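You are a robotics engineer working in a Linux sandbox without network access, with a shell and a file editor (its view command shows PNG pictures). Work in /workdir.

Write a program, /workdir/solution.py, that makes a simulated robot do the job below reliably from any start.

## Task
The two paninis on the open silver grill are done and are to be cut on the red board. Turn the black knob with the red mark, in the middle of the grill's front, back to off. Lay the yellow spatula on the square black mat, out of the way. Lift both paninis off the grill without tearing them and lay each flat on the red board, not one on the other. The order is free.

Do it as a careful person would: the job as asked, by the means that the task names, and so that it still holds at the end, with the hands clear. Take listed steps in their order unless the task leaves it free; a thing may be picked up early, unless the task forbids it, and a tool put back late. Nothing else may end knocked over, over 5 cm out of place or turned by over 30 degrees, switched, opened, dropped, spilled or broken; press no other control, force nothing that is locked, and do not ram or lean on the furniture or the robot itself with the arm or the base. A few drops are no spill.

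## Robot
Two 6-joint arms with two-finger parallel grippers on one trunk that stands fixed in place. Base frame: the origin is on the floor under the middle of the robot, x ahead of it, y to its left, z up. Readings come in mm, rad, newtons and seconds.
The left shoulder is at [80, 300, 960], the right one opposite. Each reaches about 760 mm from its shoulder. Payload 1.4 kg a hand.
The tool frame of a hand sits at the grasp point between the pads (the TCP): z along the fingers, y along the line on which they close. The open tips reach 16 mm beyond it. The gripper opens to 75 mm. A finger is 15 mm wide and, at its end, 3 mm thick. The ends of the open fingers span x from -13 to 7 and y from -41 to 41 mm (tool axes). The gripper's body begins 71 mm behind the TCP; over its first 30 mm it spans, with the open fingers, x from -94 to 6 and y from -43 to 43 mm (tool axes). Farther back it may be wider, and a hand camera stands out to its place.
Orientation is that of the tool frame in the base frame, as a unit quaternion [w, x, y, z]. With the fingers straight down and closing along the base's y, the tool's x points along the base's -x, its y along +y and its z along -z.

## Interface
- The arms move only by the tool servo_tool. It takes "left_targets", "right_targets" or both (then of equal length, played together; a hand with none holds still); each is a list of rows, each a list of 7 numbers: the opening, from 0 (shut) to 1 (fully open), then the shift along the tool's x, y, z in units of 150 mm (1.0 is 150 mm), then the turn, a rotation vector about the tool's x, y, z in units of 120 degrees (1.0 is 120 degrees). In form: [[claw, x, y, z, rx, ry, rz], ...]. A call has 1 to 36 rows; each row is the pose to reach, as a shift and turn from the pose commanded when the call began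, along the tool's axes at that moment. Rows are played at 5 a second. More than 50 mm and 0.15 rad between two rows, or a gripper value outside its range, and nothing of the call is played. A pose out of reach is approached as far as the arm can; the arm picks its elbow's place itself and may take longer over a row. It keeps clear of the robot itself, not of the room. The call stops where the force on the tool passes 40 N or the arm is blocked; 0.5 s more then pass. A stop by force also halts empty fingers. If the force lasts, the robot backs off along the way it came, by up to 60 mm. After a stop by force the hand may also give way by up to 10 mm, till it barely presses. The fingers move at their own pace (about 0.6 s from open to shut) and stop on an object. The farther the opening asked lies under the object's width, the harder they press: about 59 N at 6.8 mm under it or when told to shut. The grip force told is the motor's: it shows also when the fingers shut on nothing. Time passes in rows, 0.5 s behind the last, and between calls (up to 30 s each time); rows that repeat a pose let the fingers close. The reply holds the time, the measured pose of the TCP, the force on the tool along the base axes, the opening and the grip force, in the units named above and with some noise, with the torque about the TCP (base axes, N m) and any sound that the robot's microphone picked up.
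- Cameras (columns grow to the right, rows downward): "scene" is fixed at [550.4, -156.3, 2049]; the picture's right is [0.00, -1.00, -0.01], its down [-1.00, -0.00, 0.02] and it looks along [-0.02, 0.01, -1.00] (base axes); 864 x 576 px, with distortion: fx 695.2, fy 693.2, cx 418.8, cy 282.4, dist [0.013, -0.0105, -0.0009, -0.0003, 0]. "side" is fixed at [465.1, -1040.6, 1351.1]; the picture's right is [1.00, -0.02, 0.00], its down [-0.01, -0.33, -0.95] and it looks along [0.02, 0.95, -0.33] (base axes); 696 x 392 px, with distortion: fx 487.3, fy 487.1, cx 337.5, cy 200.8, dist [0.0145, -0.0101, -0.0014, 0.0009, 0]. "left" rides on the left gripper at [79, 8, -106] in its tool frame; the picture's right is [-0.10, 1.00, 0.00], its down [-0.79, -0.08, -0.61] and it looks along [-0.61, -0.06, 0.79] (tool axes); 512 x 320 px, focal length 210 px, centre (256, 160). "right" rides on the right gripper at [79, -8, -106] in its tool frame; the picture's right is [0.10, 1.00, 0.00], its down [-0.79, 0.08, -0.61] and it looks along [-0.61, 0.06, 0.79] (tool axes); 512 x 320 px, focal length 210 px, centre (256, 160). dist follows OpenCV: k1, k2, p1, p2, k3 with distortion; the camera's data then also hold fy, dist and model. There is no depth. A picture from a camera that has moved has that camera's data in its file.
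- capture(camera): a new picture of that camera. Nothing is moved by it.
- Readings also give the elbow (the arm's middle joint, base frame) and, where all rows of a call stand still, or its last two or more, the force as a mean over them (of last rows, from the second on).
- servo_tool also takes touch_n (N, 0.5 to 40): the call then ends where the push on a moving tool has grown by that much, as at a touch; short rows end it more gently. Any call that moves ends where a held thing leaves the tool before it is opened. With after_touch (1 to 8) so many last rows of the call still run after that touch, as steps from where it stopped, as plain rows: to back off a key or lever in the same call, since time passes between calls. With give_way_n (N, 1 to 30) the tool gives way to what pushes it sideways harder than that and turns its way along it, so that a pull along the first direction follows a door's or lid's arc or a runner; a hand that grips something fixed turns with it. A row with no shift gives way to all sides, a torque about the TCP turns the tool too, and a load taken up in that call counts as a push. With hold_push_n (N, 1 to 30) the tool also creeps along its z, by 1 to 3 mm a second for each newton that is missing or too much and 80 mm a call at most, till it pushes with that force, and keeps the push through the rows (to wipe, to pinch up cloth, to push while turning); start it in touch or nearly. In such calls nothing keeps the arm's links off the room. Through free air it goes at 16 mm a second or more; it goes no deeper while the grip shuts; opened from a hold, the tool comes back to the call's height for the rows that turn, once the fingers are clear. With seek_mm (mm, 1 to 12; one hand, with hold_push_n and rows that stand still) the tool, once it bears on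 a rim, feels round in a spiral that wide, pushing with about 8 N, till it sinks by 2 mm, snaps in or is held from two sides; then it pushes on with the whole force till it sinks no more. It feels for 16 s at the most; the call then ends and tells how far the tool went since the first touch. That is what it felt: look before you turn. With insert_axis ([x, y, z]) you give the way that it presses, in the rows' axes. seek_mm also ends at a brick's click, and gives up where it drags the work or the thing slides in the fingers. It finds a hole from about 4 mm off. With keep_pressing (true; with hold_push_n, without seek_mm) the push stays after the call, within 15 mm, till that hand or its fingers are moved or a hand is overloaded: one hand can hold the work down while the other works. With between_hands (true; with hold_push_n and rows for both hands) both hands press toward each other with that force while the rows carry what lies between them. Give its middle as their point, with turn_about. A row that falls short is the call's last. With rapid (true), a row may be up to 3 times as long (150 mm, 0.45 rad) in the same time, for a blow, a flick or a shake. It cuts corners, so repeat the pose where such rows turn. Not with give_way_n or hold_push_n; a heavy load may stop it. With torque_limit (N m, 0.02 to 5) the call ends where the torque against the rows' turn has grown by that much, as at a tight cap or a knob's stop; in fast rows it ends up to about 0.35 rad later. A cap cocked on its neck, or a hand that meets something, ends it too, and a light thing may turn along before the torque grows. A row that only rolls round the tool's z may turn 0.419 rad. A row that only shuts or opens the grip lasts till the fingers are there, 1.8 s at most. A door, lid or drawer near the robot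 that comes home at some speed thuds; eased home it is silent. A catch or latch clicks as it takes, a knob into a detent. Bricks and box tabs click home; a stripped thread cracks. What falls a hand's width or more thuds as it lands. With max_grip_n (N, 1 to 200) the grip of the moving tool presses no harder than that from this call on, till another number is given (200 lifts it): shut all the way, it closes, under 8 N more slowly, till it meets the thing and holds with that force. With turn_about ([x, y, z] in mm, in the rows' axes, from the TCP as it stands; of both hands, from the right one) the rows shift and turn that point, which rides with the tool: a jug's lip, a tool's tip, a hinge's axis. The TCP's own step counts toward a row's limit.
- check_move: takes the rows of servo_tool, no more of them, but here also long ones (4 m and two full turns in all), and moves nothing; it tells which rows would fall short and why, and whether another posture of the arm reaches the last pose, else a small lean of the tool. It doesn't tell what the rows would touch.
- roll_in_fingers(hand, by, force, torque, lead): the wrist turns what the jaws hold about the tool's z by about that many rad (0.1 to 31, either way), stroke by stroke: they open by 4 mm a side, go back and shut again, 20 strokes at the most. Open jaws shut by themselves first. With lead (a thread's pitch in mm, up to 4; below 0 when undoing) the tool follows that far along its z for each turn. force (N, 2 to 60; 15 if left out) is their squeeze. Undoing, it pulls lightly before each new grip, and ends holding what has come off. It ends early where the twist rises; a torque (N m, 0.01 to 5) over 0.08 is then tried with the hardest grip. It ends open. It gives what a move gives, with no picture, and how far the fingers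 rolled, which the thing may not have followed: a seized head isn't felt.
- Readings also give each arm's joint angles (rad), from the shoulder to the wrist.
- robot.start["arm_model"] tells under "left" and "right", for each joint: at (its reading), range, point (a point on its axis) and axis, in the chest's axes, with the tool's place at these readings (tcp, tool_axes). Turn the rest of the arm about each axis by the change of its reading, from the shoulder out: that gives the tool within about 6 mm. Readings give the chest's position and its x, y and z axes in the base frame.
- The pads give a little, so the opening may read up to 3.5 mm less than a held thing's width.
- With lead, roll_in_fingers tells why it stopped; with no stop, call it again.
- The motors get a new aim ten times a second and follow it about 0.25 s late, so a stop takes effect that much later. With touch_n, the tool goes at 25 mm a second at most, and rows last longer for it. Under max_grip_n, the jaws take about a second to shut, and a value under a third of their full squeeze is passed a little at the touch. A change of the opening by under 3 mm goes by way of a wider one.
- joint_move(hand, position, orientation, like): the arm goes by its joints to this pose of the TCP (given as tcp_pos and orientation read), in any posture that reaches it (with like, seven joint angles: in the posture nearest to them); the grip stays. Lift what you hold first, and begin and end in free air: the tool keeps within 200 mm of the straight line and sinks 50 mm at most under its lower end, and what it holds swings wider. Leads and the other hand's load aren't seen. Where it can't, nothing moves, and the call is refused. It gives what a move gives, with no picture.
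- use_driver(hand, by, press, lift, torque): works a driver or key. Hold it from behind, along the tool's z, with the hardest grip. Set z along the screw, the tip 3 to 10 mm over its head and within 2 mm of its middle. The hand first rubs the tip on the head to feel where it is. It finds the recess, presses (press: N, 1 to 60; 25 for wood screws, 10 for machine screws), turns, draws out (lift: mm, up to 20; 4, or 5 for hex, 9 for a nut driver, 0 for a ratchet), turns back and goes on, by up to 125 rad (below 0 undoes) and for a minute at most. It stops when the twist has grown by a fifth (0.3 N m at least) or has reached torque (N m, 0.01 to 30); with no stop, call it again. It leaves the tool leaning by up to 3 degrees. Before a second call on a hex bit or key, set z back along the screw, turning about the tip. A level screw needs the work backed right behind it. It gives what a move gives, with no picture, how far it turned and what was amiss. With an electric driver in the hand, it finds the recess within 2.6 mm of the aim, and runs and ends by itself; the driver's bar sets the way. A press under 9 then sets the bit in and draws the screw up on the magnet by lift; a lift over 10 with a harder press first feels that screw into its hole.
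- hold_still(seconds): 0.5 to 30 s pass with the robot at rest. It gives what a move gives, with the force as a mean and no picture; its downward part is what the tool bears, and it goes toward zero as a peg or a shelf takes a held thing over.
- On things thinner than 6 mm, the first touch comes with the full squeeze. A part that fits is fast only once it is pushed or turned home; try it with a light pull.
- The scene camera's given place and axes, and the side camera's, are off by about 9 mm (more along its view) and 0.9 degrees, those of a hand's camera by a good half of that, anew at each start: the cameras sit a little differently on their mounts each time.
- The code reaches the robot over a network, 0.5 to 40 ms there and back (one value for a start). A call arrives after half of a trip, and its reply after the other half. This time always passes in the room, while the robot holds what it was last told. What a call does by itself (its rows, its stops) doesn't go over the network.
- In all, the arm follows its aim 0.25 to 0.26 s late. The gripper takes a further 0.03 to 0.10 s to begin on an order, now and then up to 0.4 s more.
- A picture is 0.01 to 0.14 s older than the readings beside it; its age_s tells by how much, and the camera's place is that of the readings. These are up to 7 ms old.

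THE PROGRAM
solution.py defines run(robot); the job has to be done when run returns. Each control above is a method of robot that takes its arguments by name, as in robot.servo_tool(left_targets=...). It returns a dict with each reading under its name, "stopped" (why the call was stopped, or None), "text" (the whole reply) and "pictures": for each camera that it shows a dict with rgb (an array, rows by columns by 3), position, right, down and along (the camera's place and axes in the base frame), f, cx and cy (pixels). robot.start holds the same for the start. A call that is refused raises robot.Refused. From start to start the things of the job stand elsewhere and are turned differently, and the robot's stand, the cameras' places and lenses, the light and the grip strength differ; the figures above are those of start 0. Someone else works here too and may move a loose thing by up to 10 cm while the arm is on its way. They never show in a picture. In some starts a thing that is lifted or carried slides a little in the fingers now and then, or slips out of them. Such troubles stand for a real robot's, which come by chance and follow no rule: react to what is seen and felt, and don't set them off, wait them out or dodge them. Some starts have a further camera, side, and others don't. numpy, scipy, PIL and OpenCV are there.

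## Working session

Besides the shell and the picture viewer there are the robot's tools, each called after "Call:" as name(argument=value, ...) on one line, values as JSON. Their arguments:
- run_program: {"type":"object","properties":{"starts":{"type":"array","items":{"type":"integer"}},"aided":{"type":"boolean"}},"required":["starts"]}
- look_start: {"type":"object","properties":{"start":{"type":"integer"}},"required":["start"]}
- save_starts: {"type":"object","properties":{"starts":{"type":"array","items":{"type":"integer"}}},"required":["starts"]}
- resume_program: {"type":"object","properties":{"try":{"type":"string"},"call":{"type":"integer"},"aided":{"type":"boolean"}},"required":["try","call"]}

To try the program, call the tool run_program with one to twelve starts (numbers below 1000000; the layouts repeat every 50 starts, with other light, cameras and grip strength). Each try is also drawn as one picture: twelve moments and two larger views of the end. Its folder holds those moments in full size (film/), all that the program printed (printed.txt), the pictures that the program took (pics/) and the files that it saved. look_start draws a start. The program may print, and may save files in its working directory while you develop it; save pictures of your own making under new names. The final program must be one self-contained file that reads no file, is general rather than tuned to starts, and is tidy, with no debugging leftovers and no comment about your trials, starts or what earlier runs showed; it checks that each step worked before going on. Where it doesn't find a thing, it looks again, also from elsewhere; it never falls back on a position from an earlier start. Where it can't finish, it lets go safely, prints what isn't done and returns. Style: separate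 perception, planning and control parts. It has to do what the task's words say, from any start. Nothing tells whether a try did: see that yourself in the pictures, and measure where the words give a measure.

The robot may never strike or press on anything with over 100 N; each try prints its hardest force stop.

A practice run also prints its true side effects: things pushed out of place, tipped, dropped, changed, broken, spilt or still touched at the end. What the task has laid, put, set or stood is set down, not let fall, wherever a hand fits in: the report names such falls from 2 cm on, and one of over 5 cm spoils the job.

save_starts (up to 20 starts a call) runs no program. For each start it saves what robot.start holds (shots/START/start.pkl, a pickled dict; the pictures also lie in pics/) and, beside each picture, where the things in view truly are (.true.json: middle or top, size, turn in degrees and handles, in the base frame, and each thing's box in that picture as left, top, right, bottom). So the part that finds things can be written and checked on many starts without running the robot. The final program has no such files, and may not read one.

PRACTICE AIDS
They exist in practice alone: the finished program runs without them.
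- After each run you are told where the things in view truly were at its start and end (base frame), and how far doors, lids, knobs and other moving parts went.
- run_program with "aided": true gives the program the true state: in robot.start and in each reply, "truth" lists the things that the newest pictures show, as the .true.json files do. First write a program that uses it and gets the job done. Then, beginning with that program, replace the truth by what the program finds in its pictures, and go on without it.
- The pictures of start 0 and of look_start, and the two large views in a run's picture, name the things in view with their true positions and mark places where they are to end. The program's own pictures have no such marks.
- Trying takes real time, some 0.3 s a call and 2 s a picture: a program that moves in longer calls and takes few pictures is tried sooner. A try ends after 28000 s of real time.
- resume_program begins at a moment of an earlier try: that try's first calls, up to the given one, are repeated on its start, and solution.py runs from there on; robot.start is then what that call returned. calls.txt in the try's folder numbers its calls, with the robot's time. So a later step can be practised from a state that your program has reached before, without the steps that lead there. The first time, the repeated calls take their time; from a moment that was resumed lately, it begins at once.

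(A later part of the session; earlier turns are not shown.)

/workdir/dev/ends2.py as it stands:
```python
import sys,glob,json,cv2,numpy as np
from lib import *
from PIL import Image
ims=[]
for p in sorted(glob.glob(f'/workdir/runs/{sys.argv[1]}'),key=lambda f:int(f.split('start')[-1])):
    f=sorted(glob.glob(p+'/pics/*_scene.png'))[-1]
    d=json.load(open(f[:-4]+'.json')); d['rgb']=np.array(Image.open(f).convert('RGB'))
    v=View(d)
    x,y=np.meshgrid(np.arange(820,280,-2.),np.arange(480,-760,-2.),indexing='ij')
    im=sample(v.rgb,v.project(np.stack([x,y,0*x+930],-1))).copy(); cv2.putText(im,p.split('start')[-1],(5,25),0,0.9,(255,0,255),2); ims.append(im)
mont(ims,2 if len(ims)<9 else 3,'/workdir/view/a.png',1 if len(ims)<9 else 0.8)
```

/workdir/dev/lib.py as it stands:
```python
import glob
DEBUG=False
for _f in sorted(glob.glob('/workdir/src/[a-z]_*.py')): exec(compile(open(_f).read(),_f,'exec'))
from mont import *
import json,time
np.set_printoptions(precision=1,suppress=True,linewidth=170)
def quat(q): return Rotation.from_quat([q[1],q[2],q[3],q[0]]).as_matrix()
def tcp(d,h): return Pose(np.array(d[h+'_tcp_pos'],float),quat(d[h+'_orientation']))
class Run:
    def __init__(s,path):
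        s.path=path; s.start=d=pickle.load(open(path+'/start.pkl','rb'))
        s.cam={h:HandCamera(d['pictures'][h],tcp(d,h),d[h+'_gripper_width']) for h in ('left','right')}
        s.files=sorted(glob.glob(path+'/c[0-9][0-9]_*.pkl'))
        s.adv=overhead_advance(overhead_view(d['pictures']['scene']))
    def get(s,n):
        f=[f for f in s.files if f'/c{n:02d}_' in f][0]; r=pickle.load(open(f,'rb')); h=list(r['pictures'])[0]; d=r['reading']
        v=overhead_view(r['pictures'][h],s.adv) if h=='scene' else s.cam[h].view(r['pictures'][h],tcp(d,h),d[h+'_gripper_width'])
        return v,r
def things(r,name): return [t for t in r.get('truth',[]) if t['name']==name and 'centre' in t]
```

Call:
run_program(starts=[351,353,354,355,356,357,359,362,363,365,367,380])

```text
start 351: the program ran to its end; ended at 148 s after 86 calls; force stops 0; side effects: none; picture: runs/039_start351/film.png
truly, at the start (base frame, mm): function dial middle [512.0, -518.0, 957.0], turned to 80.5 degrees (shut 0.0, open 80.0); high heat spatula middle [550.0, -181.0, 936.0], turned -90.0 degrees; table mat top [460.0, 221.0, 916.0], turned 169.0 degrees; panini middle [620.0, -457.0, 1024.0]; board top [550.0, -180.0, 921.0], turned 0.0 degrees; panini middle [616.0, -590.0, 1024.0]; table mat middle [460.0, 221.0, 913.0], turned 169.0 degrees; heat dial middle [512.0, -590.0, 956.0], turned to 216.0 degrees (shut 0.0, open 216.0); dinner plate middle [550.0, 600.0, 922.0], turned -90.0 degrees; top right drawer unit drawer middle [542.0, -590.0, 778.0], slid to 0.0 (shut 0.0, open 475.0); panini grill middle [650.0, -520.0, 974.0], turned -90.0 degrees; left cabinet drawer middle [542.0, 555.0, 778.0], slid to 0.0 (shut 0.0, open 475.0); plastic board middle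 [550.0, -180.0, 915.0], turned 0.0 degrees
truly, at the end (base frame, mm): function dial middle [512.0, -518.0, 957.0], turned to 0.6 degrees (shut 0.0, open 80.0); high heat spatula middle [467.0, 219.0, 932.0], turned -55.0 degrees; table mat top [460.0, 220.0, 916.0], turned 169.0 degrees; panini middle [612.0, -149.0, 941.0]; board top [550.0, -180.0, 921.0], turned 0.0 degrees; panini middle [483.0, -188.0, 941.0]; heat dial middle [512.0, -590.0, 956.0], turned to 216.0 degrees (shut 0.0, open 216.0); dinner plate middle [550.0, 600.0, 922.0], turned -90.0 degrees; table mat middle [460.0, 220.0, 913.0], turned 169.0 degrees; panini grill middle [650.0, -520.0, 974.0], turned -90.0 degrees; top right drawer unit drawer middle [542.0, -590.0, 778.0], slid to 0.0 (shut 0.0, open 475.0)
truly, parts that move: function dial turns from 0 (shut) to 80 (open) degrees: 80.5 at the start, 0.6 to 80.5 on the way, 0.6 at the end; heat dial turns from 0 (shut) to 216 (open) degrees: 216 at the start, 216 to 216 on the way, 216 at the end; top right drawer unit drawer slides from 0 (shut) to 475 (open) mm: 0 at the start, 0 to 0 on the way, 0 at the end; left cabinet drawer slides from 0 (shut) to 475 (open) mm: 0 at the start, 0 to 0 on the way, 0 at the end; second right drawer unit drawer slides from 0 (shut) to 475 (open) mm: 0 at the start, 0 to 0 on the way, 0 at the end; upper grill plate turns from 0 (shut) to 21 (open) degrees: 2.6 at the start, 2.1 to 2.6 on the way, 2.1 at the end; grill lid turns from 0 (shut) to 90 (open) degrees: 90 at the start, 90 to 90 on the way, 90 at the end; middle cabinet drawer slides from 0 (shut) to 475 (open) mm: 0 at the start, 0 to 0 on the way, 0 at the end

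start 353: the program ran to its end; ended at 158 s after 96 calls; force stops 0; side effects: none; picture: runs/039_start353/film.png
truly, at the start (base frame, mm): function dial middle [512.0, -518.0, 957.0], turned to 80.5 degrees (shut 0.0, open 80.0); high heat spatula middle [550.0, -181.0, 936.0], turned -90.0 degrees; table mat top [518.0, 241.0, 916.0], turned -91.0 degrees; panini middle [620.0, -457.0, 1024.0]; board top [550.0, -180.0, 921.0], turned 0.0 degrees; panini middle [616.0, -590.0, 1024.0]; table mat middle [518.0, 241.0, 913.0], turned -91.0 degrees; heat dial middle [512.0, -590.0, 956.0], turned to 216.0 degrees (shut 0.0, open 216.0); dinner plate middle [550.0, 600.0, 922.0], turned -90.0 degrees; top right drawer unit drawer middle [542.0, -590.0, 778.0], slid to 0.0 (shut 0.0, open 475.0); panini grill middle [650.0, -520.0, 974.0], turned -90.0 degrees; left cabinet drawer middle [542.0, 555.0, 778.0], slid to 0.0 (shut 0.0, open 475.0); plastic board middle [550.0, -180.0, 915.0], turned 0.0 degrees
truly, at the end (base frame, mm): function dial middle [512.0, -518.0, 957.0], turned to 0.3 degrees (shut 0.0, open 80.0); high heat spatula middle [513.0, 230.0, 932.0], turned -51.0 degrees; table mat top [515.0, 236.0, 916.0], turned -91.0 degrees; panini middle [609.0, -164.0, 941.0]; board top [550.0, -180.0, 921.0], turned 0.0 degrees; panini middle [465.0, -191.0, 941.0]; heat dial middle [512.0, -590.0, 956.0], turned to 216.0 degrees (shut 0.0, open 216.0); dinner plate middle [550.0, 600.0, 922.0], turned -90.0 degrees; panini grill middle [650.0, -520.0, 974.0], turned -90.0 degrees; table mat middle [515.0, 236.0, 913.0], turned -91.0 degrees; top right drawer unit drawer middle [542.0, -590.0, 778.0], slid to 0.0 (shut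 0.0, open 475.0); drip drawer middle [660.0, -632.0, 929.0], slid to 0.0 (shut 0.0, open 95.0); plastic board middle [550.0, -180.0, 915.0], turned 0.0 degrees
truly, parts that move: function dial turns from 0 (shut) to 80 (open) degrees: 80.5 at the start, 0.3 to 80.5 on the way, 0.3 at the end; heat dial turns from 0 (shut) to 216 (open) degrees: 216 at the start, 216 to 216 on the way, 216 at the end; top right drawer unit drawer slides from 0 (shut) to 475 (open) mm: 0 at the start, 0 to 0 on the way, 0 at the end; left cabinet drawer slides from 0 (shut) to 475 (open) mm: 0 at the start, 0 to 0 on the way, 0 at the end; drip drawer slides from 0 (shut) to 95 (open) mm: 0 at the start, 0 to 0 on the way, 0 at the end; second right drawer unit drawer slides from 0 (shut) to 475 (open) mm: 0 at the start, 0 to 0 on the way, 0 at the end; upper grill plate turns from 0 (shut) to 21 (open) degrees: 2.6 at the start, 2 to 2.6 on the way, 2 at the end; grill lid turns from 0 (shut) to 90 (open) degrees: 90 at the start, 90 to 90 on the way, 90 at the end

start 354: the program ran to its end; ended at 151 s after 83 calls; force stops 0; side effects: none; picture: runs/039_start354/film.png
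truly, at the start (base frame, mm): function dial middle [512.0, -518.0, 957.0], turned to 80.5 degrees (shut 0.0, open 80.0); high heat spatula middle [550.0, -181.0, 936.0], turned -90.0 degrees; table mat top [472.0, 156.0, 916.0], turned -8.0 degrees; panini middle [620.0, -457.0, 1024.0]; board top [550.0, -180.0, 921.0], turned 0.0 degrees; panini middle [616.0, -590.0, 1024.0]; table mat middle [472.0, 156.0, 913.0], turned -8.0 degrees; heat dial middle [512.0, -590.0, 956.0], turned to 216.0 degrees (shut 0.0, open 216.0); dinner plate middle [550.0, 600.0, 922.0], turned -90.0 degrees; top right drawer unit drawer middle [542.0, -590.0, 778.0], slid to 0.0 (shut 0.0, open 475.0); panini grill middle [650.0, -520.0, 974.0], turned -90.0 degrees; left cabinet drawer middle [542.0, 555.0, 778.0], slid to 0.0 (shut 0.0, open 475.0); plastic board middle [550.0, -180.0, 915.0], turned 0.0 degrees
truly, at the end (base frame, mm): function dial middle [512.0, -518.0, 957.0], turned to 0.4 degrees (shut 0.0, open 80.0); high heat spatula middle [475.0, 138.0, 932.0], turned -44.0 degrees; table mat top [472.0, 156.0, 916.0], turned -8.0 degrees; panini middle [608.0, -159.0, 941.0]; board top [550.0, -180.0, 921.0], turned 0.0 degrees; panini middle [470.0, -201.0, 941.0]; heat dial middle [512.0, -590.0, 956.0], turned to 216.0 degrees (shut 0.0, open 216.0); dinner plate middle [550.0, 600.0, 922.0], turned -90.0 degrees; panini grill middle [650.0, -520.0, 974.0], turned -90.0 degrees; left cabinet drawer middle [542.0, 555.0, 778.0], slid to 0.0 (shut 0.0, open 475.0); top right drawer unit drawer middle [542.0, -590.0, 778.0], slid to 0.0 (shut 0.0, open 475.0); table mat middle [472.0, 156.0, 913.0], turned -8.0 degrees
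truly, parts that move: function dial turns from 0 (shut) to 80 (open) degrees: 80.5 at the start, 0.4 to 80.5 on the way, 0.4 at the end; heat dial turns from 0 (shut) to 216 (open) degrees: 216 at the start, 216 to 216 on the way, 216 at the end; top right drawer unit drawer slides from 0 (shut) to 475 (open) mm: 0 at the start, 0 to 0 on the way, 0 at the end; left cabinet drawer slides from 0 (shut) to 475 (open) mm: 0 at the start, 0 to 0 on the way, 0 at the end; second right drawer unit drawer slides from 0 (shut) to 475 (open) mm: 0 at the start, 0 to 0 on the way, 0 at the end; upper grill plate turns from 0 (shut) to 21 (open) degrees: 2.6 at the start, 2 to 2.6 on the way, 2 at the end; grill lid turns from 0 (shut) to 90 (open) degrees: 90 at the start, 90 to 90 on the way, 90 at the end; middle cabinet drawer slides from 0 (shut) to 475 (open) mm: 0 at the start, 0 to 0 on the way, 0 at the end

start 355: the program ran to its end; ended at 178 s after 106 calls; force stops 0; side effects: none; picture: runs/039_start355/film.png
truly, at the start (base frame, mm): function dial middle [512.0, -468.0, 957.0], turned to 80.5 degrees (shut 0.0, open 80.0); high heat spatula middle [550.0, -131.0, 936.0], turned -90.0 degrees; table mat top [539.0, 251.0, 916.0], turned 48.0 degrees; panini middle [620.0, -407.0, 1024.0]; board top [550.0, -130.0, 921.0], turned 0.0 degrees; panini middle [616.0, -540.0, 1024.0]; table mat middle [539.0, 251.0, 913.0], turned 48.0 degrees; heat dial middle [512.0, -540.0, 956.0], turned to 216.0 degrees (shut 0.0, open 216.0); top right drawer unit drawer middle [542.0, -540.0, 778.0], slid to 0.0 (shut 0.0, open 475.0); panini grill middle [650.0, -470.0, 974.0], turned -90.0 degrees; middle cabinet drawer middle [542.0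, 35.0, 778.0], slid to 0.0 (shut 0.0, open 475.0); dinner plate middle [550.0, 650.0, 922.0], turned -90.0 degrees
truly, at the end (base frame, mm): function dial middle [512.0, -468.0, 957.0], turned to -1.0 degrees (shut 0.0, open 80.0); high heat spatula middle [540.0, 246.0, 932.0], turned 0.0 degrees; table mat top [539.0, 251.0, 916.0], turned 48.0 degrees; panini middle [612.0, -123.0, 941.0]; board top [550.0, -130.0, 921.0], turned 0.0 degrees; panini middle [469.0, -171.0, 941.0]; heat dial middle [512.0, -540.0, 956.0], turned to 216.0 degrees (shut 0.0, open 216.0); dinner plate middle [550.0, 650.0, 922.0], turned -90.0 degrees; panini grill middle [650.0, -470.0, 974.0], turned -90.0 degrees; top right drawer unit drawer middle [542.0, -540.0, 778.0], slid to 0.0 (shut 0.0, open 475.0); table mat middle [539.0, 251.0, 913.0], turned 48.0 degrees
truly, parts that move: function dial turns from 0 (shut) to 80 (open) degrees: 80.5 at the start, -1.2 to 80.5 on the way, -1 at the end; heat dial turns from 0 (shut) to 216 (open) degrees: 216 at the start, 216 to 216 on the way, 216 at the end; top right drawer unit drawer slides from 0 (shut) to 475 (open) mm: 0 at the start, 0 to 0 on the way, 0 at the end; middle cabinet drawer slides from 0 (shut) to 475 (open) mm: 0 at the start, 0 to 0 on the way, 0 at the end; second right drawer unit drawer slides from 0 (shut) to 475 (open) mm: 0 at the start, 0 to 0 on the way, 0 at the end; upper grill plate turns from 0 (shut) to 21 (open) degrees: 2.6 at the start, 2.2 to 2.6 on the way, 2.2 at the end; grill lid turns from 0 (shut) to 90 (open) degrees: 90 at the start, 90 to 90 on the way, 90 at the end; left cabinet drawer slides from 0 (shut) to 475 (open) mm: 0 at the start, 0 to 0 on the way, 0 at the end
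spatula: stopped in row 1 (left hand): the held thing left the tool; the commanded pose is now the measured one

start 356: the program ran to its end; ended at 149 s after 90 calls; force stops 0; side effects: none; picture: runs/039_start356/film.png
truly, at the start (base frame, mm): function dial middle [512.0, -518.0, 957.0], turned to 80.5 degrees (shut 0.0, open 80.0); high heat spatula middle [550.0, -181.0, 936.0], turned -90.0 degrees; table mat top [531.0, 213.0, 916.0], turned 135.0 degrees; panini middle [620.0, -457.0, 1024.0]; board top [550.0, -180.0, 921.0], turned 0.0 degrees; panini middle [616.0, -590.0, 1024.0]; table mat middle [531.0, 213.0, 913.0], turned 135.0 degrees; heat dial middle [512.0, -590.0, 956.0], turned to 216.0 degrees (shut 0.0, open 216.0); dinner plate middle [550.0, 600.0, 922.0], turned -90.0 degrees; top right drawer unit drawer middle [542.0, -590.0, 778.0], slid to 0.0 (shut 0.0, open 475.0); panini grill middle [650.0, -520.0, 974.0], turned -90.0 degrees; left cabinet drawer middle [542.0, 555.0, 778.0], slid to 0.0 (shut 0.0, open 475.0); plastic board middle [550.0, -180.0, 915.0], turned 0.0 degrees
truly, at the end (base frame, mm): function dial middle [512.0, -518.0, 957.0], turned to -0.1 degrees (shut 0.0, open 80.0); high heat spatula middle [534.0, 193.0, 932.0], turned -93.0 degrees; table mat top [531.0, 213.0, 916.0], turned 135.0 degrees; panini middle [607.0, -173.0, 941.0]; board top [550.0, -180.0, 921.0], turned 0.0 degrees; panini middle [469.0, -213.0, 941.0]; heat dial middle [512.0, -590.0, 956.0], turned to 216.0 degrees (shut 0.0, open 216.0); dinner plate middle [550.0, 600.0, 922.0], turned -90.0 degrees; panini grill middle [650.0, -520.0, 974.0], turned -90.0 degrees; top right drawer unit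 drawer middle [542.0, -590.0, 778.0], slid to 0.0 (shut 0.0, open 475.0); table mat middle [531.0, 213.0, 913.0], turned 135.0 degrees; drip drawer middle [660.0, -632.0, 929.0], slid to 0.0 (shut 0.0, open 95.0); plastic board middle [550.0, -180.0, 915.0], turned 0.0 degrees
truly, parts that move: function dial turns from 0 (shut) to 80 (open) degrees: 80.5 at the start, -0.1 to 80.5 on the way, -0.1 at the end; heat dial turns from 0 (shut) to 216 (open) degrees: 216 at the start, 216 to 216 on the way, 216 at the end; top right drawer unit drawer slides from 0 (shut) to 475 (open) mm: 0 at the start, 0 to 0 on the way, 0 at the end; left cabinet drawer slides from 0 (shut) to 475 (open) mm: 0 at the start, 0 to 0 on the way, 0 at the end; drip drawer slides from 0 (shut) to 95 (open) mm: 0 at the start, 0 to 0 on the way, 0 at the end; second right drawer unit drawer slides from 0 (shut) to 475 (open) mm: 0 at the start, 0 to 0 on the way, 0 at the end; upper grill plate turns from 0 (shut) to 21 (open) degrees: 2.6 at the start, 2.1 to 2.6 on the way, 2.1 at the end; grill lid turns from 0 (shut) to 90 (open) degrees: 90 at the start, 90 to 90 on the way, 90 at the end

start 357: the program ran to its end; ended at 117 s after 69 calls; force stops 0; side effects: none; picture: runs/039_start357/film.png
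truly, at the start (base frame, mm): function dial middle [512.0, -518.0, 957.0], turned to 80.5 degrees (shut 0.0, open 80.0); high heat spatula middle [550.0, -181.0, 936.0], turned -90.0 degrees; table mat top [483.0, 168.0, 916.0], turned 89.0 degrees; panini middle [620.0, -457.0, 1024.0]; board top [550.0, -180.0, 921.0], turned 0.0 degrees; panini middle [616.0, -590.0, 1024.0]; table mat middle [483.0, 168.0, 913.0], turned 89.0 degrees; heat dial middle [512.0, -590.0, 956.0], turned to 216.0 degrees (shut 0.0, open 216.0); dinner plate middle [550.0, 600.0, 922.0], turned -90.0 degrees; top right drawer unit drawer middle [542.0, -590.0, 778.0], slid to 0.0 (shut 0.0, open 475.0); panini grill middle [650.0, -520.0, 974.0], turned -90.0 degrees; left cabinet drawer middle [542.0, 555.0, 778.0], slid to 0.0 (shut 0.0, open 475.0); plastic board middle [550.0, -180.0, 915.0], turned 0.0 degrees
truly, at the end (base frame, mm): function dial middle [512.0, -518.0, 957.0], turned to -0.3 degrees (shut 0.0, open 80.0); high heat spatula middle [481.0, 133.0, 932.0], turned -49.0 degrees; table mat top [483.0, 168.0, 916.0], turned 89.0 degrees; panini middle [606.0, -171.0, 941.0]; board top [550.0, -180.0, 921.0], turned 0.0 degrees; panini middle [466.0, -221.0, 941.0]; heat dial middle [512.0, -590.0, 956.0], turned to 216.0 degrees (shut 0.0, open 216.0); dinner plate middle [550.0, 600.0, 922.0], turned -90.0 degrees; panini grill middle [650.0, -520.0, 974.0], turned -90.0 degrees; left cabinet drawer middle [542.0, 555.0, 778.0], slid to 0.0 (shut 0.0, open 475.0); top right drawer unit drawer middle [542.0, -590.0, 778.0], slid to 0.0 (shut 0.0, open 475.0); table mat middle [483.0, 168.0, 913.0], turned 89.0 degrees; plastic board middle [550.0, -180.0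, 915.0], turned 0.0 degrees
truly, parts that move: function dial turns from 0 (shut) to 80 (open) degrees: 80.5 at the start, -0.3 to 80.5 on the way, -0.3 at the end; heat dial turns from 0 (shut) to 216 (open) degrees: 216 at the start, 216 to 216 on the way, 216 at the end; top right drawer unit drawer slides from 0 (shut) to 475 (open) mm: 0 at the start, 0 to 0 on the way, 0 at the end; left cabinet drawer slides from 0 (shut) to 475 (open) mm: 0 at the start, 0 to 0 on the way, 0 at the end; second right drawer unit drawer slides from 0 (shut) to 475 (open) mm: 0 at the start, 0 to 0 on the way, 0 at the end; upper grill plate turns from 0 (shut) to 21 (open) degrees: 2.6 at the start, 2.2 to 2.6 on the way, 2.2 at the end; grill lid turns from 0 (shut) to 90 (open) degrees: 90 at the start, 90 to 90 on the way, 90 at the end; middle cabinet drawer slides from 0 (shut) to 475 (open) mm: 0 at the start, 0 to 0 on the way, 0 at the end

start 359: the program ran to its end; ended at 145 s after 92 calls; force stops 0; side effects: none; picture: runs/039_start359/film.png
truly, at the start (base frame, mm): function dial middle [512.0, -518.0, 957.0], turned to 80.5 degrees (shut 0.0, open 80.0); high heat spatula middle [550.0, -181.0, 936.0], turned -90.0 degrees; table mat top [483.0, 174.0, 916.0], turned 91.0 degrees; panini middle [620.0, -457.0, 1024.0]; board top [550.0, -180.0, 921.0], turned 0.0 degrees; panini middle [616.0, -590.0, 1024.0]; table mat middle [483.0, 174.0, 913.0], turned 91.0 degrees; heat dial middle [512.0, -590.0, 956.0], turned to 216.0 degrees (shut 0.0, open 216.0); dinner plate middle [550.0, 600.0, 922.0], turned -90.0 degrees; top right drawer unit drawer middle [542.0, -590.0, 778.0], slid to 0.0 (shut 0.0, open 475.0); panini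 grill middle [650.0, -520.0, 974.0], turned -90.0 degrees; left cabinet drawer middle [542.0, 555.0, 778.0], slid to 0.0 (shut 0.0, open 475.0); plastic board middle [550.0, -180.0, 915.0], turned 0.0 degrees
truly, at the end (base frame, mm): function dial middle [512.0, -518.0, 957.0], turned to -0.7 degrees (shut 0.0, open 80.0); high heat spatula middle [479.0, 162.0, 932.0], turned -44.0 degrees; table mat top [481.0, 170.0, 916.0], turned 91.0 degrees; panini middle [606.0, -169.0, 941.0]; board top [550.0, -180.0, 921.0], turned 0.0 degrees; panini middle [468.0, -210.0, 941.0]; heat dial middle [512.0, -590.0, 956.0], turned to 216.0 degrees (shut 0.0, open 216.0); dinner plate middle [550.0, 600.0, 922.0], turned -90.0 degrees; panini grill middle [650.0, -520.0, 974.0], turned -90.0 degrees; top right drawer unit drawer middle [542.0, -590.0, 778.0], slid to 0.0 (shut 0.0, open 475.0); table mat middle [481.0, 170.0, 913.0], turned 91.0 degrees; plastic board middle [550.0, -180.0, 915.0], turned 0.0 degrees
truly, parts that move: function dial turns from 0 (shut) to 80 (open) degrees: 80.5 at the start, -0.7 to 80.5 on the way, -0.7 at the end; heat dial turns from 0 (shut) to 216 (open) degrees: 216 at the start, 216 to 216 on the way, 216 at the end; top right drawer unit drawer slides from 0 (shut) to 475 (open) mm: 0 at the start, 0 to 0 on the way, 0 at the end; left cabinet drawer slides from 0 (shut) to 475 (open) mm: 0 at the start, 0 to 0 on the way, 0 at the end; second right drawer unit drawer slides from 0 (shut) to 475 (open) mm: 0 at the start, 0 to 0 on the way, 0 at the end; upper grill plate turns from 0 (shut) to 21 (open) degrees: 2.6 at the start, 2.1 to 2.6 on the way, 2.1 at the end; grill lid turns from 0 (shut) to 90 (open) degrees: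 90 at the start, 90 to 90 on the way, 90 at the end; middle cabinet drawer slides from 0 (shut) to 475 (open) mm: 0 at the start, 0 to 0 on the way, 0 at the end

start 362: the program ran to its end; ended at 152 s after 89 calls; force stops 0; side effects: none; picture: runs/039_start362/film.png
truly, at the start (base frame, mm): function dial middle [512.0, -518.0, 957.0], turned to 80.5 degrees (shut 0.0, open 80.0); high heat spatula middle [550.0, -181.0, 936.0], turned -90.0 degrees; table mat top [528.0, 195.0, 916.0], turned -107.0 degrees; panini middle [620.0, -457.0, 1024.0]; board top [550.0, -180.0, 921.0], turned 0.0 degrees; panini middle [616.0, -590.0, 1024.0]; table mat middle [528.0, 195.0, 913.0], turned -107.0 degrees; heat dial middle [512.0, -590.0, 956.0], turned to 216.0 degrees (shut 0.0, open 216.0); dinner plate middle [550.0, 600.0, 922.0], turned -90.0 degrees; top right drawer unit drawer middle [542.0, -590.0, 778.0], slid to 0.0 (shut 0.0, open 475.0); panini grill middle [650.0, -520.0, 974.0], turned -90.0 degrees; left cabinet drawer middle [542.0, 555.0, 778.0], slid to 0.0 (shut 0.0, open 475.0); plastic board middle [550.0, -180.0, 915.0], turned 0.0 degrees
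truly, at the end (base frame, mm): function dial middle [512.0, -518.0, 957.0], turned to 0.1 degrees (shut 0.0, open 80.0); high heat spatula middle [540.0, 188.0, 932.0], turned -62.0 degrees; table mat top [528.0, 194.0, 916.0], turned -107.0 degrees; panini middle [621.0, -167.0, 941.0]; board top [550.0, -180.0, 921.0], turned 0.0 degrees; panini middle [486.0, -198.0, 941.0]; heat dial middle [512.0, -590.0, 956.0], turned to 216.0 degrees (shut 0.0, open 216.0); dinner plate middle [550.0, 600.0, 922.0], turned -90.0 degrees; panini grill middle [650.0, -520.0, 974.0], turned -90.0 degrees; left cabinet drawer middle [542.0, 555.0, 778.0], slid to 0.0 (shut 0.0, open 475.0); top right drawer unit drawer middle [542.0, -590.0, 778.0], slid to 0.0 (shut 0.0, open 475.0); table mat middle [528.0, 194.0, 913.0], turned -107.0 degrees; plastic board middle [550.0, -180.0, 915.0], turned 0.0 degrees
truly, parts that move: function dial turns from 0 (shut) to 80 (open) degrees: 80.5 at the start, 0.1 to 80.5 on the way, 0.1 at the end; heat dial turns from 0 (shut) to 216 (open) degrees: 216 at the start, 216 to 216 on the way, 216 at the end; top right drawer unit drawer slides from 0 (shut) to 475 (open) mm: 0 at the start, 0 to 0 on the way, 0 at the end; left cabinet drawer slides from 0 (shut) to 475 (open) mm: 0 at the start, 0 to 0 on the way, 0 at the end; second right drawer unit drawer slides from 0 (shut) to 475 (open) mm: 0 at the start, 0 to 0 on the way, 0 at the end; upper grill plate turns from 0 (shut) to 21 (open) degrees: 2.6 at the start, 2 to 2.6 on the way, 2 at the end; grill lid turns from 0 (shut) to 90 (open) degrees: 90 at the start, 90 to 90 on the way, 90 at the end; middle cabinet drawer slides from 0 (shut) to 475 (open) mm: 0 at the start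, 0 to 0 on the way, 0 at the end

start 363: the program ran to its end; ended at 155 s after 93 calls; force stops 0; side effects: none; picture: runs/039_start363/film.png
truly, at the start (base frame, mm): function dial middle [512.0, -518.0, 957.0], turned to 80.5 degrees (shut 0.0, open 80.0); high heat spatula middle [550.0, -181.0, 936.0], turned -90.0 degrees; table mat top [474.0, 192.0, 916.0], turned -166.0 degrees; panini middle [620.0, -457.0, 1024.0]; board top [550.0, -180.0, 921.0], turned 0.0 degrees; panini middle [616.0, -590.0, 1024.0]; table mat middle [474.0, 192.0, 913.0], turned -166.0 degrees; heat dial middle [512.0, -590.0, 956.0], turned to 216.0 degrees (shut 0.0, open 216.0); dinner plate middle [550.0, 600.0, 922.0], turned -90.0 degrees; top right drawer unit drawer middle [542.0, -590.0, 778.0], slid to 0.0 (shut 0.0, open 475.0); panini grill middle [650.0, -520.0, 974.0], turned -90.0 degrees; left cabinet drawer middle [542.0, 555.0, 778.0], slid to 0.0 (shut 0.0, open 475.0); plastic board middle [550.0, -180.0, 915.0], turned 0.0 degrees
truly, at the end (base frame, mm): function dial middle [512.0, -518.0, 957.0], turned to -0.7 degrees (shut 0.0, open 80.0); high heat spatula middle [476.0, 178.0, 932.0], turned -28.0 degrees; table mat top [474.0, 192.0, 916.0], turned -166.0 degrees; panini middle [616.0, -173.0, 941.0]; board top [550.0, -180.0, 921.0], turned 0.0 degrees; panini middle [469.0, -200.0, 941.0]; heat dial middle [512.0, -590.0, 956.0], turned to 216.0 degrees (shut 0.0, open 216.0); dinner plate middle [550.0, 600.0, 922.0], turned -90.0 degrees; panini grill middle [650.0, -520.0, 974.0], turned -90.0 degrees; top right drawer unit drawer middle [542.0, -590.0, 778.0], slid to 0.0 (shut 0.0, open 475.0); table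 mat middle [474.0, 192.0, 913.0], turned -166.0 degrees; plastic board middle [550.0, -180.0, 915.0], turned 0.0 degrees
truly, parts that move: function dial turns from 0 (shut) to 80 (open) degrees: 80.5 at the start, -0.7 to 80.5 on the way, -0.7 at the end; heat dial turns from 0 (shut) to 216 (open) degrees: 216 at the start, 216 to 216 on the way, 216 at the end; top right drawer unit drawer slides from 0 (shut) to 475 (open) mm: 0 at the start, 0 to 0 on the way, 0 at the end; left cabinet drawer slides from 0 (shut) to 475 (open) mm: 0 at the start, 0 to 0 on the way, 0 at the end; second right drawer unit drawer slides from 0 (shut) to 475 (open) mm: 0 at the start, 0 to 0 on the way, 0 at the end; upper grill plate turns from 0 (shut) to 21 (open) degrees: 2.6 at the start, 2.1 to 2.6 on the way, 2.1 at the end; grill lid turns from 0 (shut) to 90 (open) degrees: 90 at the start, 90 to 90 on the way, 90 at the end; middle cabinet drawer slides from 0 (shut) to 475 (open) mm: 0 at the start, 0 to 0 on the way, 0 at the end

start 365: the program ran to its end; ended at 156 s after 91 calls; force stops 0; side effects: none; picture: runs/039_start365/film.png
truly, at the start (base frame, mm): function dial middle [512.0, -468.0, 957.0], turned to 80.5 degrees (shut 0.0, open 80.0); high heat spatula middle [550.0, -131.0, 936.0], turned -90.0 degrees; table mat top [535.0, 272.0, 916.0], turned 68.0 degrees; panini middle [620.0, -407.0, 1024.0]; board top [550.0, -130.0, 921.0], turned 0.0 degrees; panini middle [616.0, -540.0, 1024.0]; table mat middle [535.0, 272.0, 913.0], turned 68.0 degrees; heat dial middle [512.0, -540.0, 956.0], turned to 216.0 degrees (shut 0.0, open 216.0); top right drawer unit drawer middle [542.0, -540.0, 778.0], slid to 0.0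 (shut 0.0, open 475.0); panini grill middle [650.0, -470.0, 974.0], turned -90.0 degrees; middle cabinet drawer middle [542.0, 35.0, 778.0], slid to 0.0 (shut 0.0, open 475.0); dinner plate middle [550.0, 650.0, 922.0], turned -90.0 degrees
truly, at the end (base frame, mm): function dial middle [512.0, -468.0, 957.0], turned to -1.1 degrees (shut 0.0, open 80.0); high heat spatula middle [534.0, 274.0, 932.0], turned 21.0 degrees; table mat top [535.0, 272.0, 916.0], turned 68.0 degrees; panini middle [618.0, -117.0, 941.0]; board top [550.0, -130.0, 921.0], turned 0.0 degrees; panini middle [479.0, -170.0, 941.0]; heat dial middle [512.0, -540.0, 956.0], turned to 216.0 degrees (shut 0.0, open 216.0); dinner plate middle [550.0, 650.0, 922.0], turned -90.0 degrees; table mat middle [535.0, 272.0, 913.0], turned 68.0 degrees; panini grill middle [650.0, -470.0, 974.0], turned -90.0 degrees; top right drawer unit drawer middle [542.0, -540.0, 778.0], slid to 0.0 (shut 0.0, open 475.0)
truly, parts that move: function dial turns from 0 (shut) to 80 (open) degrees: 80.5 at the start, -1.1 to 80.5 on the way, -1.1 at the end; heat dial turns from 0 (shut) to 216 (open) degrees: 216 at the start, 216 to 216 on the way, 216 at the end; top right drawer unit drawer slides from 0 (shut) to 475 (open) mm: 0 at the start, 0 to 0 on the way, 0 at the end; middle cabinet drawer slides from 0 (shut) to 475 (open) mm: 0 at the start, 0 to 0 on the way, 0 at the end; second right drawer unit drawer slides from 0 (shut) to 475 (open) mm: 0 at the start, 0 to 0 on the way, 0 at the end; upper grill plate turns from 0 (shut) to 21 (open) degrees: 2.6 at the start, 2.1 to 2.6 on the way, 2.1 at the end; grill lid turns from 0 (shut) to 90 (open) degrees: 90 at the start, 90 to 90 on the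 way, 90 at the end; left cabinet drawer slides from 0 (shut) to 475 (open) mm: 0 at the start, 0 to 0 on the way, 0 at the end

start 367: the program ran to its end; ended at 151 s after 87 calls; force stops 0; side effects: none; picture: runs/039_start367/film.png
truly, at the start (base frame, mm): function dial middle [512.0, -518.0, 957.0], turned to 80.5 degrees (shut 0.0, open 80.0); high heat spatula middle [550.0, -181.0, 936.0], turned -90.0 degrees; table mat top [571.0, 171.0, 916.0], turned -28.0 degrees; panini middle [620.0, -457.0, 1024.0]; board top [550.0, -180.0, 921.0], turned 0.0 degrees; panini middle [616.0, -590.0, 1024.0]; heat dial middle [512.0, -590.0, 956.0], turned to 216.0 degrees (shut 0.0, open 216.0); table mat middle [571.0, 171.0, 913.0], turned -28.0 degrees; dinner plate middle [550.0, 600.0, 922.0], turned -90.0 degrees; top right drawer unit drawer middle [542.0, -590.0, 778.0], slid to 0.0 (shut 0.0, open 475.0); panini grill middle [650.0, -520.0, 974.0], turned -90.0 degrees; left cabinet drawer middle [542.0, 555.0, 778.0], slid to 0.0 (shut 0.0, open 475.0); plastic board middle [550.0, -180.0, 915.0], turned 0.0 degrees
truly, at the end (base frame, mm): function dial middle [512.0, -518.0, 957.0], turned to -0.8 degrees (shut 0.0, open 80.0); high heat spatula middle [569.0, 159.0, 932.0], turned -71.0 degrees; table mat top [571.0, 170.0, 916.0], turned -28.0 degrees; panini middle [607.0, -165.0, 941.0]; board top [550.0, -180.0, 921.0], turned 0.0 degrees; panini middle [471.0, -196.0, 941.0]; heat dial middle [512.0, -590.0, 956.0], turned to 216.0 degrees (shut 0.0, open 216.0); dinner plate middle [550.0, 600.0, 922.0], turned -90.0 degrees; panini grill middle [650.0, -520.0, 974.0], turned -90.0 degrees; top right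 drawer unit drawer middle [542.0, -590.0, 778.0], slid to 0.0 (shut 0.0, open 475.0); plastic board middle [550.0, -180.0, 915.0], turned 0.0 degrees
truly, parts that move: function dial turns from 0 (shut) to 80 (open) degrees: 80.5 at the start, -0.9 to 80.5 on the way, -0.8 at the end; heat dial turns from 0 (shut) to 216 (open) degrees: 216 at the start, 216 to 216 on the way, 216 at the end; top right drawer unit drawer slides from 0 (shut) to 475 (open) mm: 0 at the start, 0 to 0 on the way, 0 at the end; left cabinet drawer slides from 0 (shut) to 475 (open) mm: 0 at the start, 0 to 0 on the way, 0 at the end; second right drawer unit drawer slides from 0 (shut) to 475 (open) mm: 0 at the start, 0 to 0 on the way, 0 at the end; upper grill plate turns from 0 (shut) to 21 (open) degrees: 2.6 at the start, 2.1 to 2.6 on the way, 2.1 at the end; grill lid turns from 0 (shut) to 90 (open) degrees: 90 at the start, 90 to 90 on the way, 90 at the end; middle cabinet drawer slides from 0 (shut) to 475 (open) mm: 0 at the start, 0 to 0 on the way, 0 at the end

start 380: the program ran to its end; ended at 121 s after 70 calls; force stops 0; side effects: none; picture: runs/039_start380/film.png
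truly, at the start (base frame, mm): function dial middle [512.0, -518.0, 957.0], turned to 80.5 degrees (shut 0.0, open 80.0); high heat spatula middle [550.0, -181.0, 936.0], turned -90.0 degrees; table mat top [467.0, 170.0, 916.0], turned 75.0 degrees; panini middle [620.0, -457.0, 1024.0]; board top [550.0, -180.0, 921.0], turned 0.0 degrees; panini middle [616.0, -590.0, 1024.0]; table mat middle [467.0, 170.0, 913.0], turned 75.0 degrees; heat dial middle [512.0, -590.0, 956.0], turned to 216.0 degrees (shut 0.0, open 216.0); dinner plate middle [550.0, 600.0, 922.0], turned -90.0 degrees; top right drawer unit drawer middle [542.0, -590.0, 778.0], slid to 0.0 (shut 0.0, open 475.0); panini grill middle [650.0, -520.0, 974.0], turned -90.0 degrees; left cabinet drawer middle [542.0, 555.0, 778.0], slid to 0.0 (shut 0.0, open 475.0); plastic board middle [550.0, -180.0, 915.0], turned 0.0 degrees
truly, at the end (base frame, mm): function dial middle [512.0, -518.0, 957.0], turned to 0.6 degrees (shut 0.0, open 80.0); high heat spatula middle [461.0, 144.0, 932.0], turned -49.0 degrees; table mat top [467.0, 170.0, 916.0], turned 75.0 degrees; panini middle [605.0, -165.0, 941.0]; board top [550.0, -180.0, 921.0], turned 0.0 degrees; panini middle [462.0, -218.0, 941.0]; heat dial middle [512.0, -590.0, 956.0], turned to 216.0 degrees (shut 0.0, open 216.0); dinner plate middle [550.0, 600.0, 922.0], turned -90.0 degrees; panini grill middle [650.0, -520.0, 974.0], turned -90.0 degrees; left cabinet drawer middle [542.0, 555.0, 778.0], slid to 0.0 (shut 0.0, open 475.0); top right drawer unit drawer middle [542.0, -590.0, 778.0], slid to 0.0 (shut 0.0, open 475.0); table mat middle [467.0, 170.0, 913.0], turned 75.0 degrees; plastic board middle [550.0, -180.0,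 915.0], turned 0.0 degrees
truly, parts that move: function dial turns from 0 (shut) to 80 (open) degrees: 80.5 at the start, 0.6 to 80.5 on the way, 0.6 at the end; heat dial turns from 0 (shut) to 216 (open) degrees: 216 at the start, 216 to 216 on the way, 216 at the end; top right drawer unit drawer slides from 0 (shut) to 475 (open) mm: 0 at the start, 0 to 0 on the way, 0 at the end; left cabinet drawer slides from 0 (shut) to 475 (open) mm: 0 at the start, 0 to 0 on the way, 0 at the end; second right drawer unit drawer slides from 0 (shut) to 475 (open) mm: 0 at the start, 0 to 0 on the way, 0 at the end; upper grill plate turns from 0 (shut) to 21 (open) degrees: 2.6 at the start, 2.1 to 2.6 on the way, 2.1 at the end; grill lid turns from 0 (shut) to 90 (open) degrees: 90 at the start, 90 to 90 on the way, 90 at the end; middle cabinet drawer slides from 0 (shut) to 475 (open) mm: 0 at the start, 0 to 0 on the way, 0 at the end
```

```bash
cd /workdir/dev; python3 ends2.py '039_*'
```

```text
(no output)
```

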